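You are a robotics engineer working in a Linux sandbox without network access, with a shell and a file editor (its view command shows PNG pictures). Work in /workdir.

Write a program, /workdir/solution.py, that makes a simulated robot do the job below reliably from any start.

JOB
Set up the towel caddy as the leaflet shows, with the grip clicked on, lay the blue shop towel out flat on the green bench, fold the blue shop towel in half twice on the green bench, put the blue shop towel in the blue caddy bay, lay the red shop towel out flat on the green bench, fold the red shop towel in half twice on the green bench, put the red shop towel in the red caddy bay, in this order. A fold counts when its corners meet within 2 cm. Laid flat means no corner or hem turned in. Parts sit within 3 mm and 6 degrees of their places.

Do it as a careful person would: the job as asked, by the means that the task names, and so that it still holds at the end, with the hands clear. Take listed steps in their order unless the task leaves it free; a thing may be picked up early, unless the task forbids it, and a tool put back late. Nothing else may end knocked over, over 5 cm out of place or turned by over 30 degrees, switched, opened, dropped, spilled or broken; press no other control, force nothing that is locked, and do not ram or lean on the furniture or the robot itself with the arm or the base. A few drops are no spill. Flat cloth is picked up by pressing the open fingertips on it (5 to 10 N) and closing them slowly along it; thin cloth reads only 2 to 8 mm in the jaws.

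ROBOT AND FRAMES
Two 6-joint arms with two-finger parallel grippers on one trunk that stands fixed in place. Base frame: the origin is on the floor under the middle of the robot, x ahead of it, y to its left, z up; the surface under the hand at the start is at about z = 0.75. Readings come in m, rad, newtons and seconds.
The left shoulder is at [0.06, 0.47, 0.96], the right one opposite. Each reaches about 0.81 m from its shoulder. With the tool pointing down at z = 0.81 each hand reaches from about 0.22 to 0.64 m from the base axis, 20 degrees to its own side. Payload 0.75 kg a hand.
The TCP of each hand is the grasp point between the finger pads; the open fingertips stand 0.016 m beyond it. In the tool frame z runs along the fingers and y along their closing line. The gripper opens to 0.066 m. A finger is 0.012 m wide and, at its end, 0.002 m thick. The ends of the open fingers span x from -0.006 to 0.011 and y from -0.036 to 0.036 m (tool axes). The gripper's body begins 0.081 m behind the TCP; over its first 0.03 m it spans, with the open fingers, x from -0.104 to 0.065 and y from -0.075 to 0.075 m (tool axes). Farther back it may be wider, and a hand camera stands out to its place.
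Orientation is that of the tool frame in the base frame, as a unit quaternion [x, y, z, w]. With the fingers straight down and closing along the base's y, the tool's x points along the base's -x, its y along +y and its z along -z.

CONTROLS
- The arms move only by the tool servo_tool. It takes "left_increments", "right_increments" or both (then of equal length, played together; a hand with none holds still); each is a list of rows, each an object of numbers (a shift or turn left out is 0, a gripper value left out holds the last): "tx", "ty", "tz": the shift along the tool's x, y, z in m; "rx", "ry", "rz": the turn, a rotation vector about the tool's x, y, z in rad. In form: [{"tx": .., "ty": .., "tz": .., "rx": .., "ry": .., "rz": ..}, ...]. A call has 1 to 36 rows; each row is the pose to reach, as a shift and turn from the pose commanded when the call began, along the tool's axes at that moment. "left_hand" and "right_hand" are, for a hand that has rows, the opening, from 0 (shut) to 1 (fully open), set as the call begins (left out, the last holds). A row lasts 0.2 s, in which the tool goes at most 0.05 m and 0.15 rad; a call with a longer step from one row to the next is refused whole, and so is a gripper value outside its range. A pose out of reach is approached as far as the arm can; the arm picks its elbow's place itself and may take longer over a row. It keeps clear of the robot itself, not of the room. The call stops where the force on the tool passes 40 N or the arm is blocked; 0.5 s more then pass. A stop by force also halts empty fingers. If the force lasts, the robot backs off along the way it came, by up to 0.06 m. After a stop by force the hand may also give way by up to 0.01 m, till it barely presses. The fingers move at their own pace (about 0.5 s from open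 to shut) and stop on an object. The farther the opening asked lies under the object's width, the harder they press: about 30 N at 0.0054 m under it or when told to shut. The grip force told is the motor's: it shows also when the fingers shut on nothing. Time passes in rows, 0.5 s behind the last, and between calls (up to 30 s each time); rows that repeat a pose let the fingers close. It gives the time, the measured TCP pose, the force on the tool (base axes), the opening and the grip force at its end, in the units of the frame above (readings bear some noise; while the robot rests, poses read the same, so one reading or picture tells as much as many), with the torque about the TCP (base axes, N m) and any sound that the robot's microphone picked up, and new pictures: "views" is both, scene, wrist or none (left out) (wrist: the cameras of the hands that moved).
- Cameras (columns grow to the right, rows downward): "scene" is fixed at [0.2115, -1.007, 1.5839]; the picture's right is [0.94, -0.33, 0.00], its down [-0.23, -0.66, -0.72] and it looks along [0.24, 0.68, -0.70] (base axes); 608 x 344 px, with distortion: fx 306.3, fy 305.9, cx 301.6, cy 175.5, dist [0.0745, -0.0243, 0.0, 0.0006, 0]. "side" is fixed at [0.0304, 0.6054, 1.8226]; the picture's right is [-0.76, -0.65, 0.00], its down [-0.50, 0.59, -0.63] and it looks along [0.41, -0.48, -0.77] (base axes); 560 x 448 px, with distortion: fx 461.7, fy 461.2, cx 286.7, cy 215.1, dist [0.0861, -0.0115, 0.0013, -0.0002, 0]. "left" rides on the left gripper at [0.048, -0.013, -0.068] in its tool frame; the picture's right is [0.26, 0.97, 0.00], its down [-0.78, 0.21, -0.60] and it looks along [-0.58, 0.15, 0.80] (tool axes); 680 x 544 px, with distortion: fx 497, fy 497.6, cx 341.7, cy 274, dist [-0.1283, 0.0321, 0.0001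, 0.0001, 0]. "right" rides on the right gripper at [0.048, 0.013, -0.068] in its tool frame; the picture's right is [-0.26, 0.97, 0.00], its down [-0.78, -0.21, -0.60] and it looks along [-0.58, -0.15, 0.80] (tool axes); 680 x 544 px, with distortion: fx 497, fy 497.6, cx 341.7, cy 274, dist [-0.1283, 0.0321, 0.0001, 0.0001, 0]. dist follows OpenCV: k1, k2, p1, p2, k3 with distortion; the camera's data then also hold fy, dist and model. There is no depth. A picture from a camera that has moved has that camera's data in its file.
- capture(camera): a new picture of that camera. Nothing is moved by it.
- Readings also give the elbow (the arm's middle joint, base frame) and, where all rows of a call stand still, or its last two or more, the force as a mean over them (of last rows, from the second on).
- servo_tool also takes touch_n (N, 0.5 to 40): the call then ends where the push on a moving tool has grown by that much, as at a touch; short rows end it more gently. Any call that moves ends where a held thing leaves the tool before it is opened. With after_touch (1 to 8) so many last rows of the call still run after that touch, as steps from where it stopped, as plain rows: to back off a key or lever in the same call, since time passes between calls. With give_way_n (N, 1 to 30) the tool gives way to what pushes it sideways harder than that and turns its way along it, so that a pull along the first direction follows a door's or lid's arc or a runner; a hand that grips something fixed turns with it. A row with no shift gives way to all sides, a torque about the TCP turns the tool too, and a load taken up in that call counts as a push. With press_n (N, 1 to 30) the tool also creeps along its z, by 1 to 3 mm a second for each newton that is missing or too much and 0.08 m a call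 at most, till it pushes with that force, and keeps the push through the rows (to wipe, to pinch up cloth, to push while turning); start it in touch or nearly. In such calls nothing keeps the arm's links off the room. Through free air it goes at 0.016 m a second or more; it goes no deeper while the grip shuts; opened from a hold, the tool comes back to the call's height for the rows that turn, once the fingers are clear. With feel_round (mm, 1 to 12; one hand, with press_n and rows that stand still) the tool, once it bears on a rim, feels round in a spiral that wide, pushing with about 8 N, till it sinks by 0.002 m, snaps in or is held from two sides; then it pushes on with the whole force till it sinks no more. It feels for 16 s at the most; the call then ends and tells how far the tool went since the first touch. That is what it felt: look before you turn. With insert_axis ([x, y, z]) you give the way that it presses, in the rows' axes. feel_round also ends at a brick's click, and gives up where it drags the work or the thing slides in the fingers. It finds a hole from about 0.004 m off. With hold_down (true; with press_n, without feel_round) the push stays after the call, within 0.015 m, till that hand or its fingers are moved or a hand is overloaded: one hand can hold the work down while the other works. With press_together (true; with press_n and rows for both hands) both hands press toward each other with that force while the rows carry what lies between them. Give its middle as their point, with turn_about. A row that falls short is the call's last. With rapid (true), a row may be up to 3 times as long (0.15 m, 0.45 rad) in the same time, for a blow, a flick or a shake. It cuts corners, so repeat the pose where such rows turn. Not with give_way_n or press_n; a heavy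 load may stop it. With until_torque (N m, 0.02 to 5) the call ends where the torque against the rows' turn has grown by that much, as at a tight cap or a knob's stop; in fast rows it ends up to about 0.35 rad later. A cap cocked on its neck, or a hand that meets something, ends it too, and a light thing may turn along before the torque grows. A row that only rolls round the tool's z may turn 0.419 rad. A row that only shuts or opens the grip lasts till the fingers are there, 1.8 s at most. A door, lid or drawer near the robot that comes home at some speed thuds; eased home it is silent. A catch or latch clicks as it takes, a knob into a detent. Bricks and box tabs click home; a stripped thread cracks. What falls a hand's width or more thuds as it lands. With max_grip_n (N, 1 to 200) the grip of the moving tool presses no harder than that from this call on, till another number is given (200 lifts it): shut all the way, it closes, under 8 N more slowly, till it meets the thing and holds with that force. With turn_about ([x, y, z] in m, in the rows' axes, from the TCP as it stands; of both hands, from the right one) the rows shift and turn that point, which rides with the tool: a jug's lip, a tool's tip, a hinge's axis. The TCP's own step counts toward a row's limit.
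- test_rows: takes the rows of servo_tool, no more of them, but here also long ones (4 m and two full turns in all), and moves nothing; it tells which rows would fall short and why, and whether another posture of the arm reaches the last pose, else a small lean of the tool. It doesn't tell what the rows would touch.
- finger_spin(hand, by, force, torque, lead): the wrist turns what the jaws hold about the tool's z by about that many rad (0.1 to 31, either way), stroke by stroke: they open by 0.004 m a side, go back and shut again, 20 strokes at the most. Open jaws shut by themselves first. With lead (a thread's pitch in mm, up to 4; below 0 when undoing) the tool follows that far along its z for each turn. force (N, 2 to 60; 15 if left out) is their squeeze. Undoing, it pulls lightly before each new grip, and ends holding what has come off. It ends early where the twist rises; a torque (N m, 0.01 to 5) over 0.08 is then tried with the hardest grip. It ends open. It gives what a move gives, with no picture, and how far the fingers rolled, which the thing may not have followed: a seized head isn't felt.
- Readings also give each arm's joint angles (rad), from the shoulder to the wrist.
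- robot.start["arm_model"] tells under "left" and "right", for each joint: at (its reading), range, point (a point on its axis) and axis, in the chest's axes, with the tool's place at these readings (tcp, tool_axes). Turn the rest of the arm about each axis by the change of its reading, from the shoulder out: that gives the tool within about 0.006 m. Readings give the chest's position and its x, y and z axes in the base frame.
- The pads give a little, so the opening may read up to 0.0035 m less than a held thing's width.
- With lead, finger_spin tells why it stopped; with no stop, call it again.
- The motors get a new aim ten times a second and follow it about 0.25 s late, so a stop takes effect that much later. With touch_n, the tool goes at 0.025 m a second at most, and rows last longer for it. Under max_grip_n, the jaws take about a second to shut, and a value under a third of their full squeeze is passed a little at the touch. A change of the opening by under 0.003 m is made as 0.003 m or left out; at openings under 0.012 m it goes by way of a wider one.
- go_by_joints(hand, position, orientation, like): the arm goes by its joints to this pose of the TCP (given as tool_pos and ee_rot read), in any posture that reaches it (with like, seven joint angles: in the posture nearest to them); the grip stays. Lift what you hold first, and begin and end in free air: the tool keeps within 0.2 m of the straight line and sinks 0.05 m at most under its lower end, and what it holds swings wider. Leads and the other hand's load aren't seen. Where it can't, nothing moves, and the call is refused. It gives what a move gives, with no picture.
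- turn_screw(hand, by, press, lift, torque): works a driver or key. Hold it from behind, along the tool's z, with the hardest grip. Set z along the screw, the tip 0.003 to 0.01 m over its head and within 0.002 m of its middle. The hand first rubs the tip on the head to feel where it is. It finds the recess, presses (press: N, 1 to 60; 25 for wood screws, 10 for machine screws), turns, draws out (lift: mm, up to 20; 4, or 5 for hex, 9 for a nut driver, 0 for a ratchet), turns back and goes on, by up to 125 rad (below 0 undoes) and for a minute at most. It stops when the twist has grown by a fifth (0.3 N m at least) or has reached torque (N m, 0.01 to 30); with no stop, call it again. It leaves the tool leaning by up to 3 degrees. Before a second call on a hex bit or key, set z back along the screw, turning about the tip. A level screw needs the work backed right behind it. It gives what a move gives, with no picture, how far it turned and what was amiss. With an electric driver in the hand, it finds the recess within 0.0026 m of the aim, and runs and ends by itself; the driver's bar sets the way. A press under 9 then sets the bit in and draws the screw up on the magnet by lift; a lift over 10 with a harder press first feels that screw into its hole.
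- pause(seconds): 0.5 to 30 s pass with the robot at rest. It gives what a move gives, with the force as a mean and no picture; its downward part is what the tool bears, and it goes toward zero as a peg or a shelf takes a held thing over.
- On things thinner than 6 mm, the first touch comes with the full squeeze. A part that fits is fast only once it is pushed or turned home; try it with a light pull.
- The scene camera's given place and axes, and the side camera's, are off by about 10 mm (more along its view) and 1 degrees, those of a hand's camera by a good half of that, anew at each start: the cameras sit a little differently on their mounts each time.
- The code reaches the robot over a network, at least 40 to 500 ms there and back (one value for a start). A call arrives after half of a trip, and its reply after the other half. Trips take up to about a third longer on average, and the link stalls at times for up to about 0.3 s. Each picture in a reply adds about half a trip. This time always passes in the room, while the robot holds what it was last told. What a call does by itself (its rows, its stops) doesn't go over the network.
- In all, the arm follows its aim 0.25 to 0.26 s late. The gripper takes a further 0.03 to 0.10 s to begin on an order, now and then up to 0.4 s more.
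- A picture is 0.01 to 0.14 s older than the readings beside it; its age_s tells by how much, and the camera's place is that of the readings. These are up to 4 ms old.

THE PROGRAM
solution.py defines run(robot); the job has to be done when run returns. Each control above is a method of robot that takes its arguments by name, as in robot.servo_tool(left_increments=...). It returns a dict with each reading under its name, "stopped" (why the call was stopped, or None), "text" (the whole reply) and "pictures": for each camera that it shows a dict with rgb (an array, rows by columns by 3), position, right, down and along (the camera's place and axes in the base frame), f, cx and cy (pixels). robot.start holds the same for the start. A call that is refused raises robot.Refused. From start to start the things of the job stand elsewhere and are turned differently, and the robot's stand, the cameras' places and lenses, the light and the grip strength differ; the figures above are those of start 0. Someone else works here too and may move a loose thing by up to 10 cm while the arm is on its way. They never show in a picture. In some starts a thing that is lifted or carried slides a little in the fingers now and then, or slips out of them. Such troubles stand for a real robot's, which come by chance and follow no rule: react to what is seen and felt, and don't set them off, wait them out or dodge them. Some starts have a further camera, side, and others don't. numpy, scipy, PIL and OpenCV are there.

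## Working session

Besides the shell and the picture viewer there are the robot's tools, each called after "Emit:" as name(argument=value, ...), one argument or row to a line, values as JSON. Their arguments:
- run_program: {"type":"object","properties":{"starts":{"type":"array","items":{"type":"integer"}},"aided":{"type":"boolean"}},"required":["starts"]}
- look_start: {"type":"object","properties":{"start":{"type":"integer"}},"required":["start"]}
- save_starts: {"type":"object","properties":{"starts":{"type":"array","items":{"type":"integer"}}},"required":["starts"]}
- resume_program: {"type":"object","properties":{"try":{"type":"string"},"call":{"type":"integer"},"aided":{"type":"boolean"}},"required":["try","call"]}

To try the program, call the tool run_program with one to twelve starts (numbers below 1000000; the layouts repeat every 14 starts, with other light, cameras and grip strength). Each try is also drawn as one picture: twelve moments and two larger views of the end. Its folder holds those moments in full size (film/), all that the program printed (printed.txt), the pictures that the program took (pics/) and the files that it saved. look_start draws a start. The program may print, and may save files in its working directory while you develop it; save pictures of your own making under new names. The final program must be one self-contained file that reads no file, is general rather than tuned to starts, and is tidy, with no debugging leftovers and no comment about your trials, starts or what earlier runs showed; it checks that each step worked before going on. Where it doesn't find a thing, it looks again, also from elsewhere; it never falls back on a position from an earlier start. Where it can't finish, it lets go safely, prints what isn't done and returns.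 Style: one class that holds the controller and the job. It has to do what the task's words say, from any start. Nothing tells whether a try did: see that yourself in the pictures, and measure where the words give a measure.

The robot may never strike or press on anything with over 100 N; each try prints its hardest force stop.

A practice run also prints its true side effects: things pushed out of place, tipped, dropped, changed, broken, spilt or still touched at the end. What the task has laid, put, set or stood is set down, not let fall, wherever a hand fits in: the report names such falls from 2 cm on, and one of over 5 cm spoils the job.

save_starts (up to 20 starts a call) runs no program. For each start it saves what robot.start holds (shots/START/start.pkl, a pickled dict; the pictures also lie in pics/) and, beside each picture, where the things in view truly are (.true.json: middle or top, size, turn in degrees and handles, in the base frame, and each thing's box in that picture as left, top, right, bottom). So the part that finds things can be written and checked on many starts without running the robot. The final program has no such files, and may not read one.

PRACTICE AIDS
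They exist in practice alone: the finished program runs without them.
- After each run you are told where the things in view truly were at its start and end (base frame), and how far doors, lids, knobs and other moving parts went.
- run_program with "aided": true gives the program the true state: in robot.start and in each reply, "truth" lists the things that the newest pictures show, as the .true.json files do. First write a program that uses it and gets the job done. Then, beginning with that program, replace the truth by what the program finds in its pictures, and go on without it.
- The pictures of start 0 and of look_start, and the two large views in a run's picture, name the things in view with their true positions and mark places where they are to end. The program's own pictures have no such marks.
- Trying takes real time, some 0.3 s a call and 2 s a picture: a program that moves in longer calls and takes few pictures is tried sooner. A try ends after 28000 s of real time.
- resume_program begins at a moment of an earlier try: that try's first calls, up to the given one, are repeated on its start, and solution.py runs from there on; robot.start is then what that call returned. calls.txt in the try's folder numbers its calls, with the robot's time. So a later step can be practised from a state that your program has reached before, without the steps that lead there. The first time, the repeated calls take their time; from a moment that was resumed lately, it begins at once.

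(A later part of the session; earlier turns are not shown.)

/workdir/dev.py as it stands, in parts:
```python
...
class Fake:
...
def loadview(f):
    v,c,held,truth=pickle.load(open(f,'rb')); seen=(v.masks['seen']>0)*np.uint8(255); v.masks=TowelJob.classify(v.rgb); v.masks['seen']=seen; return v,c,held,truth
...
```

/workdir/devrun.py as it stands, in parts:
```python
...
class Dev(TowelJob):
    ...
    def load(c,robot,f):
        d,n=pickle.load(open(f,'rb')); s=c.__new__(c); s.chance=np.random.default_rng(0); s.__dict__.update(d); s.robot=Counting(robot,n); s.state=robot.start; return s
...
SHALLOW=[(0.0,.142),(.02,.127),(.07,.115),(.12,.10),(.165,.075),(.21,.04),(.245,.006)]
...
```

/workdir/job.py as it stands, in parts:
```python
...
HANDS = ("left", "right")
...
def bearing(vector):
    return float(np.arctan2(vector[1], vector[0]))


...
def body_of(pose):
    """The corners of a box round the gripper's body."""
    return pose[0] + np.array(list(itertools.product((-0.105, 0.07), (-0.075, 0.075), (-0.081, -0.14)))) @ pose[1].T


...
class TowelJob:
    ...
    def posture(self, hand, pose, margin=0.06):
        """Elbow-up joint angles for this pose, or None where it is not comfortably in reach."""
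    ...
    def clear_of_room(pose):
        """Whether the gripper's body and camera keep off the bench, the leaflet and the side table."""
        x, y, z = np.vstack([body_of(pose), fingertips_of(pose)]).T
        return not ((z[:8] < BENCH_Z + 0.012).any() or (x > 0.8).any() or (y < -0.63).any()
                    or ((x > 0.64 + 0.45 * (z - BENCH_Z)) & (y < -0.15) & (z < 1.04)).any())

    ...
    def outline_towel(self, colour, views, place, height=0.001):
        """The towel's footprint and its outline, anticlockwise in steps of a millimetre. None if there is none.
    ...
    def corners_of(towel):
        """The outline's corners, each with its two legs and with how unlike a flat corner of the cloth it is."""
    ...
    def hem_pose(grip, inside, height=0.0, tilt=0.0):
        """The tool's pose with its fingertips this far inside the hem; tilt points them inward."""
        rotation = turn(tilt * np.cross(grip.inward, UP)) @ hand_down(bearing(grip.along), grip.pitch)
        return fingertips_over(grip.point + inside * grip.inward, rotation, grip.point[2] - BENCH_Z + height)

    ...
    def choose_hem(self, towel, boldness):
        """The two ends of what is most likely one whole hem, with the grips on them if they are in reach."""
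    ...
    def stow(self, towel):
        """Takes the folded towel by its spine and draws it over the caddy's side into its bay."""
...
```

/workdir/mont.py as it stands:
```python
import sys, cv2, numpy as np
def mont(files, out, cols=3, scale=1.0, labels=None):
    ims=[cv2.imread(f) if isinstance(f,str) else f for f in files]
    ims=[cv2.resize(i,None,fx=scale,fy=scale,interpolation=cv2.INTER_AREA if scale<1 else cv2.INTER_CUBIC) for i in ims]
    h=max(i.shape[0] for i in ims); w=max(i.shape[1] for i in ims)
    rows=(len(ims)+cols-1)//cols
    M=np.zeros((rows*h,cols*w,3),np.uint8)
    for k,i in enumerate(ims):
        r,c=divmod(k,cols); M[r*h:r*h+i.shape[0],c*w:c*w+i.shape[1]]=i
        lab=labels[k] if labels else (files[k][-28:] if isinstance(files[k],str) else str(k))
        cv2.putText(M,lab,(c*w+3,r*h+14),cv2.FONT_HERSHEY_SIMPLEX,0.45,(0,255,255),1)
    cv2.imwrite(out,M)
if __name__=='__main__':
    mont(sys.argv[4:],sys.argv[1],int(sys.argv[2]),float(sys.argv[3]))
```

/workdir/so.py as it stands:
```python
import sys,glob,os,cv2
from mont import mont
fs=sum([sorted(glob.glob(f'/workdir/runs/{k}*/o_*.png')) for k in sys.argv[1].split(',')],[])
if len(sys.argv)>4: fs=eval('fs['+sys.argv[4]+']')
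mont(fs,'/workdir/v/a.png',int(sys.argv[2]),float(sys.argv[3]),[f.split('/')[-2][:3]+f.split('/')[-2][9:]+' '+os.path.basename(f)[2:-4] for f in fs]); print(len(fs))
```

```bash
cd /workdir; grep -v -E "unmoved" runs/040_start0/log.txt | head -70 | cut -c1-200; python3 so.py 040 4 0.9
```

```text
[212 454s] SEEN blue area 0.934 sides [260, 265, 271, 265] blur [1.7, 1.1, 0.5, 0.9] doubt [0.4, 1.3, 2.3, 3.2, 3.3] TRUE [[[293, 135, 1], [296, -130, 13], [558, -148, 13], [561, 123, 2]], 0.96]
[224 476s] ironed [[[-0.716, 0.489, -0.0535], 0.0642], [[1.3, -0.97, 1.4], 0.0643]]
[227 478s] TRUE ironed [[[295, 134, 1], [288, -140, 2], [557, -152, 12], [562, 120, 2]], 0.97, 0.762]
[235 494s] SEEN blue area 0.944 sides [270, 267, 272, 264] blur [0.6, 0.5, 0.7, 0.7] doubt [0.4, 0.4, 1.2, 1.7, 3.3] TRUE [[[295, 134, 1], [288, -140, 2], [557, -152, 12], [562, 120, 2]], 0.97]
[243 512s] pinched [[[0.547, 2.1, -1.8], 0.0035], [[-1.0, -0.44, 0.409], 0.0027]]
[246 516s] TRUE hanging [[[503, 135, 29], [486, -137, 20], [512, -145, 19], [505, 129, 32]], 0.11, 0.907]
[248 520s] TRUE laid [[[392, 131, 1], [389, -145, 1], [388, -150, 8], [394, 126, 1]], 0.5, 0.768]
[248 520s] width [0.0026, 0.0026] [[0.945, 0.461, 2.0, 0.531, 0.415, -1.1], [0.933, 0.435, 2.1, 0.607, 0.361, -1.2]]
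[252 526s] TRUE released [[[392, 131, 1], [389, -145, 1], [389, -149, 9], [394, 125, 1]], 0.51, 0.77]
[260 540s] SEEN blue area 0.493 sides [272, 134, 278, 120] blur [6.2, 2.1, 0.3, 1.1] doubt [0.4, 1.1, 2.1, 3.2, 3.3] TRUE [[[392, 131, 1], [389, -145, 1], [389, -149, 9], [394, 125, 1]], 0.51]
[260 540s] saved fold1 call 260
[267 554s] pinched [[[-0.274, -0.547, 0.833], 0.004]]
[268 554s] TRUE pinched [[[396, 104, 1], [392, -117, 1], [393, -118, 9], [398, 96, 1]], 0.4, 0.788]
[271 559s] TRUE hanging [[[443, 122, 31], [436, 100, 27], [432, 56, 23], [449, 117, 44]], 0.1, 0.913]
[273 562s] TRUE laid [[[463, -20, 4], [440, -17, 4], [451, -26, 1], [457, -26, 10]], 0.26, 0.796]
[273 562s] width [0.0031] [[0.591, 0.61, 1.9, 1.2, 0.567, -0.444]]
[277 569s] TRUE released [[[463, -19, 4], [440, -16, 4], [451, -26, 1], [458, -24, 10]], 0.27, 0.773]
[284 582s] SEEN blue area 0.263 sides [135, 136, 138, 132] blur [4.9, 7.9, 4.2, 3.4] doubt [1.4, 2.8, 4.2, 4.4, 4.6] TRUE [[[463, -19, 4], [440, -16, 4], [451, -26, 1], [458, -24, 10]], 0.27]
[284 582s] saved fold2 call 284
[293 599s] pinched [[[0.552, 0.172, 1.9], 0.0098]]
[294 599s] TRUE pinched [[[457, -34, 1], [436, -32, 2], [448, -41, 1], [447, -37, 5]], 0.2, 0.783]
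[297 605s] TRUE over bay [[[363, -361, 52], [350, -384, 52], [322, -308, 8], [356, -356, 67]], 0.16, 0.891]
[298 605s] 0.0042
[302 612s] TRUE down [[[367, -363, 9], [346, -389, 7], [324, -306, 8], [345, -330, 7]], 0.21, 0.801]
[308 621s] TRUE spread [[[368, -389, 8], [347, -414, 8], [324, -331, 7], [364, -331, 7]], 0.23, 0.803]
[313 629s] SEEN blue area 0.252 sides [168, 131, 136, 121] blur [0.2, 2.8, 0.0, 1.0] doubt [0.0, 0.7, 0.8, 0.8, 1.3] TRUE [[[367, -390, 8], [345, -414, 8], [323, -331, 8], [358, -333, 7]], 0.24]
[313 629s] stowed False
[313 629s] saved stowed call 313
[328 657s] SEEN red area 0.271 sides [159, 156, 122, 129] blur [4.9, 12.7, 8.0, 2.0] doubt [0.7, 0.9, 1.2, 1.6, 2.5] TRUE [[[396, 220, 2], [456, 223, 1], [594, 300, 1], [478, 359, 1]], 0.28]
[328 657s] pairs [[4.1, [0.452, 0.338], [0.579, 0.316], False], [4.2, [0.487, 0.347], [0.579, 0.316], False], [5.4, [0.463, 0.349], [0.408, 0.24], False]]
[333 664s] MISS None {'left': [-3.0, 1.0, -5.0]}
[336 668s] slide left 13 -79.9 0.0 0.0014
[346 689s] SEEN red area 0.288 sides [141, 143, 121, 168] blur [8.2, 10.4, 0.0, 4.0] doubt [0.1, 0.3, 1.0, 1.1, 3.1] TRUE [[[280, 85, 1], [300, 24, 3], [414, -33, 1], [450, 32, 1]], 0.29]
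[346 689s] pairs [[3.0, [0.295, 0.0806], [0.437, 0.0437], False], [3.7, [0.423, 0.0548], [0.435, -0.0592], False], [4.4, [0.295, 0.0806], [0.4, 0.0525], False]]
[355 703s] slide right 13 -75.4 0.0 0.00254
[364 720s] SEEN red area 0.295 sides [163, 130, 130, 163] blur [6.0, 9.4, 1.3, 4.8] doubt [0.1, 0.3, 2.1, 3.2, 3.6] TRUE [[[298, 96, 1], [304, 33, 3], [380, -69, 1], [444, -29, 1]], 0.3]
[364 720s] pairs [[3.0, [0.312, 0.0889], [0.437, -0.0111], False], [5.2, [0.312, 0.0889], [0.409, 0.00866], False]]
[370 730s] pinched [[[-1.9, -0.754, 1.1], 0.0021]]
[371 735s] hanging [0.002]
[392 777s] SEEN red area 0.34 sides [283, 56, 285, 31] blur [4.7, 0.8, 2.9, 8.1] doubt [0.4, 1.4, 1.6, 2.0, 3.4] TRUE [[[540, 122, 23], [456, 88, 1], [243, 121, 7], [338, 159, 12]], 0.35]
[392 777s] saved red1 call 392
9
```

View /workdir/v/a.png

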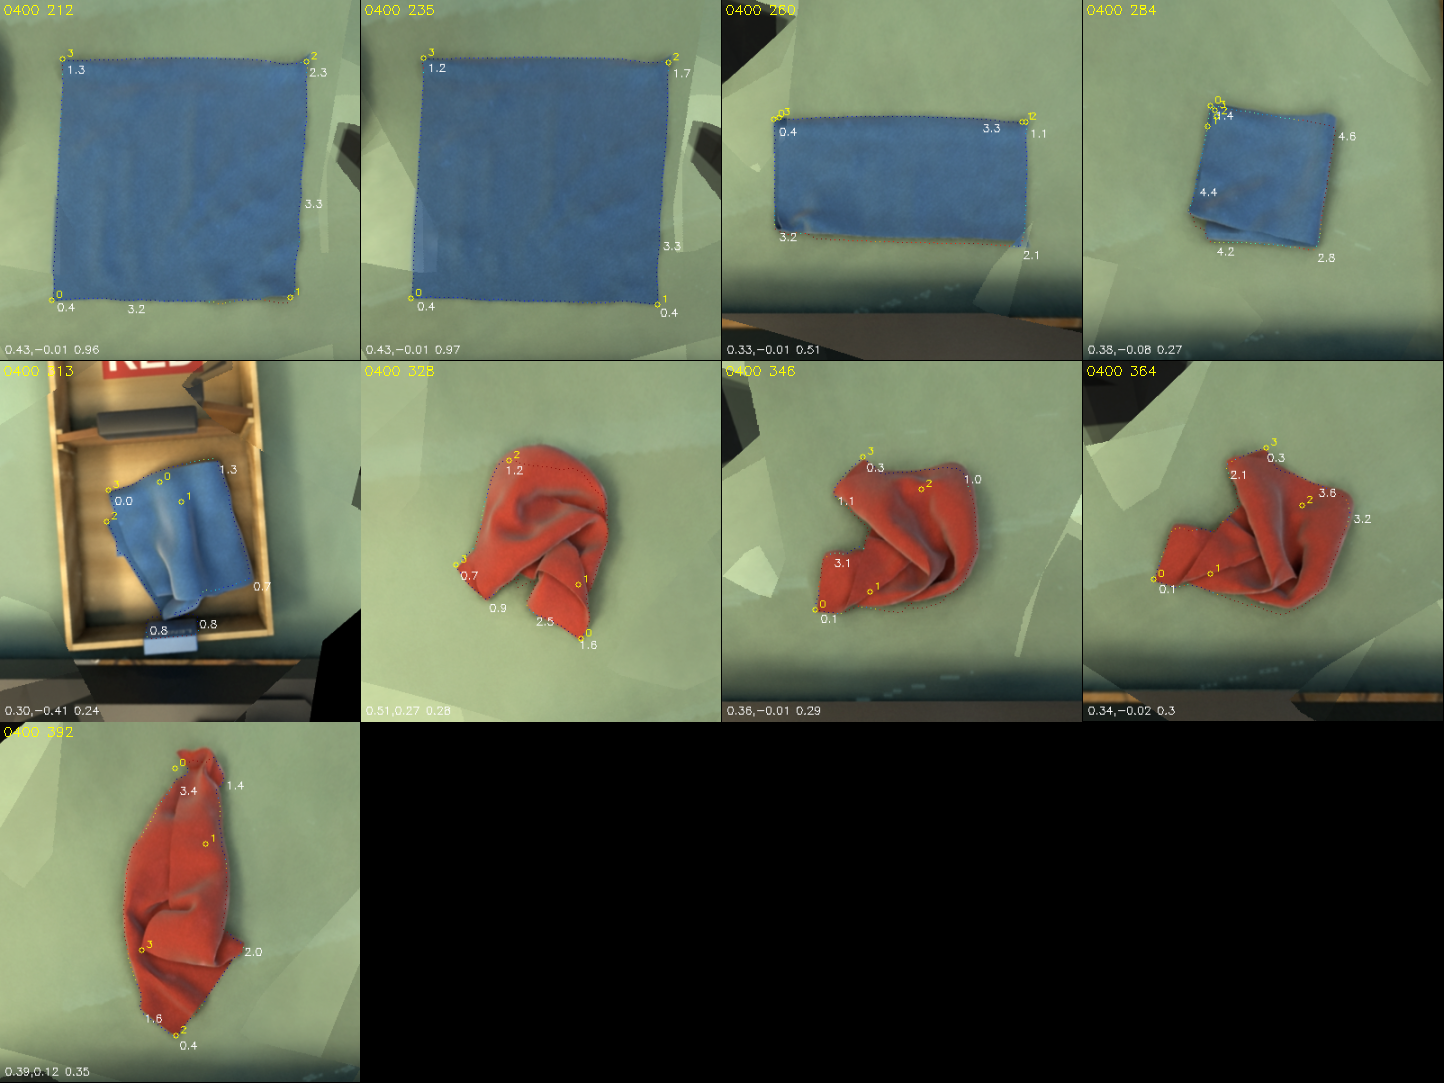

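```bash
cd /workdir
cat t16.py | head -30; cat > t17.py <<'E'
from dev import *
from devrun import *
s=Dev.load(Fake(0),'runs/040_start0/stowed.pkl') if 0 else None
class R:
    start=Fake(0).start; Refused=Exception
s=Dev.load(R,'runs/040_start0/stowed.pkl'); s.log=lambda *a:print(*map(tidy,a))
fs=sorted(glob.glob('runs/040_start0/views/*.pkl'))
for n in (328,346,364):
    F=[f for f in fs if int(f[-7:-4])<=n][-3:]; V=[loadview(f)[0] for f in F]
    t=s.outline_towel('red',V,{328:(.5,.27),346:(.36,0),364:(.34,-.02)}[n])
    for c in s.corners_of(t)[:5]: print(n,(c.point[:2]*1000).round(),np.degrees([bearing(c.ahead),bearing(c.behind)]).round(),round(c.doubt,1))
    ends,g=s.choose_hem(t,0)
    for h,(p,a,i) in zip(HANDS,ends):
        print(h,p[:2]*1000,np.degrees([bearing(a),bearing(i)]))
        for pitch in (0,.2,.45,.7):
            P=s.hem_pose(SimpleNamespace(point=p,along=a,inward=i,pitch=pitch),.012); print('  ',pitch,s.clear_of_room(P),body_of(P)[:,0].min().round(3),s.posture(h,P))
E
python3 t17.py
```

```text
from dev import *
from devrun import draw_towel
import re
class J(TowelJob):
    def log(s,*a): print('   ',*[np.round(np.array(x,dtype=object).tolist(),3) if 0 else x for x in map(__import__('devrun').tidy,a)])
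s=J(Fake(0)); ims=[]
for run in sys.argv[1].split(','):
  for d in sorted(glob.glob(f'runs/{run}*')):
    F=sorted(glob.glob(d+'/views/*.pkl')); N=[int(os.path.basename(f)[:-4]) for f in F]
    for l in open(d+'/log.txt'):
        m=re.match(r'\[(\d+) .*SEEN (\w+)',l)
        if not m or (len(sys.argv)>2 and m[1] not in sys.argv[2].split(',')): continue
        k=N.index(int(m[1])); L=[loadview(f) for f in F[k-2:k+1]]; V=[x[0] for x in L]
        v=V[-1]; cen=on_level(v,[v.lens[:2,2]],0)[0]; T=s.outline_towel(m[2],V,cen); q=s.quad_of(T)
        t=[t for t in (L[-1][3] or []) if t['name']==m[2]+' shop towel']
        print(m[1],round(T.area/SIDE**2,3),(q.sides*1000).round(),q.blurs.round(1),s.folds_of(T),t and t[0]['lies_open']); s.choose_hem(T,0)
        ims.append(draw_towel(s,T,V,t and t[0]))
mont(ims,'v/a.png',5,.9)
328 [476. 358.] [-143.  -46.] 0.7
328 [441. 326.] [-52.  47.] 0.9
328 [592. 309.] [155. -96.] 1.2
328 [399. 227.] [-35.  56.] 1.6
328 [426. 275.] [-111.   -9.] 2.5
pairs [[4.1, [0.452, 0.338], [0.578, 0.316], False], [4.1, [0.487, 0.347], [0.578, 0.316], False], [5.4, [0.463, 0.349], [0.408, 0.24], False]]
left [451.6372 337.8223] [ 26.6023 -63.3977]
   0 True 0.364 [ 0.3409  0.5762  1.7811 -0.0094  0.7883  0.8115]
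   0.2 True 0.338 [ 0.4188  0.519   1.9093 -0.2833  0.6087  1.1064]
   0.45 True 0.31 [ 0.5266  0.4968  2.0379 -0.8551  0.5113  1.7268]
   0.7 True 0.289 [ 0.6372  0.5366  2.1236 -1.4008  0.6276  2.3447]
right [577.657  316.3146] [174.6761 -95.3239]
   0 True 0.461 None
   0.2 True 0.482 None
   0.45 True 0.514 None
   0.7 True 0.549 None
346 [280.  84.] [-100.   -9.] 0.1
346 [447.  32.] [ 134. -130.] 0.3
346 [410.  65.] [-132.  -38.] 0.8
346 [435. -76.] [  89. -162.] 1.0
346 [342.  70.] [164. -91.] 3.0
pairs [[3.0, [0.296, 0.0811], [0.436, 0.0438], False], [3.3, [0.423, 0.0556], [0.435, -0.06], False], [4.0, [0.296, 0.0811], [0.4, 0.0534], False]]
left [295.9777  81.0888] [ -17.8812 -107.8812]
   0 True 0.206 [ 1.0399  0.6817  1.5777 -0.0036  0.8901  0.7297]
   0.2 True 0.178 [ 1.1053  0.6108  1.7317 -0.2311  0.6791  0.9636]
   0.45 True 0.148 [ 1.1961  0.5708  1.8878 -0.7521  0.5174  1.514 ]
   0.7 True 0.126 [ 1.2903  0.5916  1.9978 -1.3829  0.5761  2.1961]
right [436.2698  43.7567] [ 154.0281 -115.9719]
   0 True 0.3 None
   0.2 True 0.319 None
   0.45 True 0.348 None
   0.7 True 0.379 None
364 [297.  94.] [-108.  -19.] 0.1
364 [442. -26.] [ 111. -151.] 0.3
364 [424.  15.] [-158.  -65.] 2.0
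364 [ 374. -122.] [ 39. 161.] 3.1
364 [354.  73.] [162. -97.] 3.6
pairs [[3.0, [0.312, 0.089], [0.437, -0.0112], False], [5.2, [0.312, 0.089], [0.409, 0.00889], False]]
left [312.3756  88.9685] [ -38.8254 -128.8254]
   0 True 0.206 [ 1.0085  0.6783  1.5843 -0.0043  0.887   0.3332]
   0.2 True 0.183 [ 1.0412  0.5861  1.781  -0.1311  0.5993  0.4644]
   0.45 True 0.159 [ 1.0892  0.5222  1.9899 -0.6867  0.2824  1.04  ]
   0.7 True 0.14 [ 1.1432  0.5276  2.1511 -2.0893  0.3418  2.4804]
right [436.7443 -11.1929] [ 130.9531 -139.0469]
   0 True 0.3 [ 0.8956  1.1069  0.7421  0.0091  1.3028 -1.3936]
   0.2 True 0.314 [ 0.8226  1.0767  0.8131  0.2183  1.2481 -1.5321]
   0.45 True 0.334 [ 0.734   1.0875  0.8458  0.4837  1.2491 -1.7152]
   0.7 True 0.357 [ 0.6549  1.147   0.8223  0.733   1.3172 -1.8728]
```

```bash
cd /workdir && ls && wc -l src/*.py devrun.py
```

```text
__pycache__
base.py
build.py
cal.pkl
cal2.pkl
dev.py
devrun.py
dry.py
dry2.py
fits.pkl
job.py
lg.sh
mont.py
pics
pri.pkl
runs
sh.py
shots
so.py
solution.py
src
ss.py
start0
sv.py
sw.py
t1.py
t10.py
t11.py
t12.py
t13.py
t14.py
t15.py
t16.py
t17.py
t2.py
t3.py
t4.py
t5.py
t6.py
t7.py
t8.py
t9.py
v
vis.py
  178 src/p0_head.py
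   76 src/p1_init.py
  184 src/p2_motion.py
  199 src/p3_vision.py
  115 src/p4_calib.py
  276 src/p5_caddy.py
  105 src/p6_towel_vision.py
  316 src/p7_towel.py
  293 devrun.py
 1742 total
```

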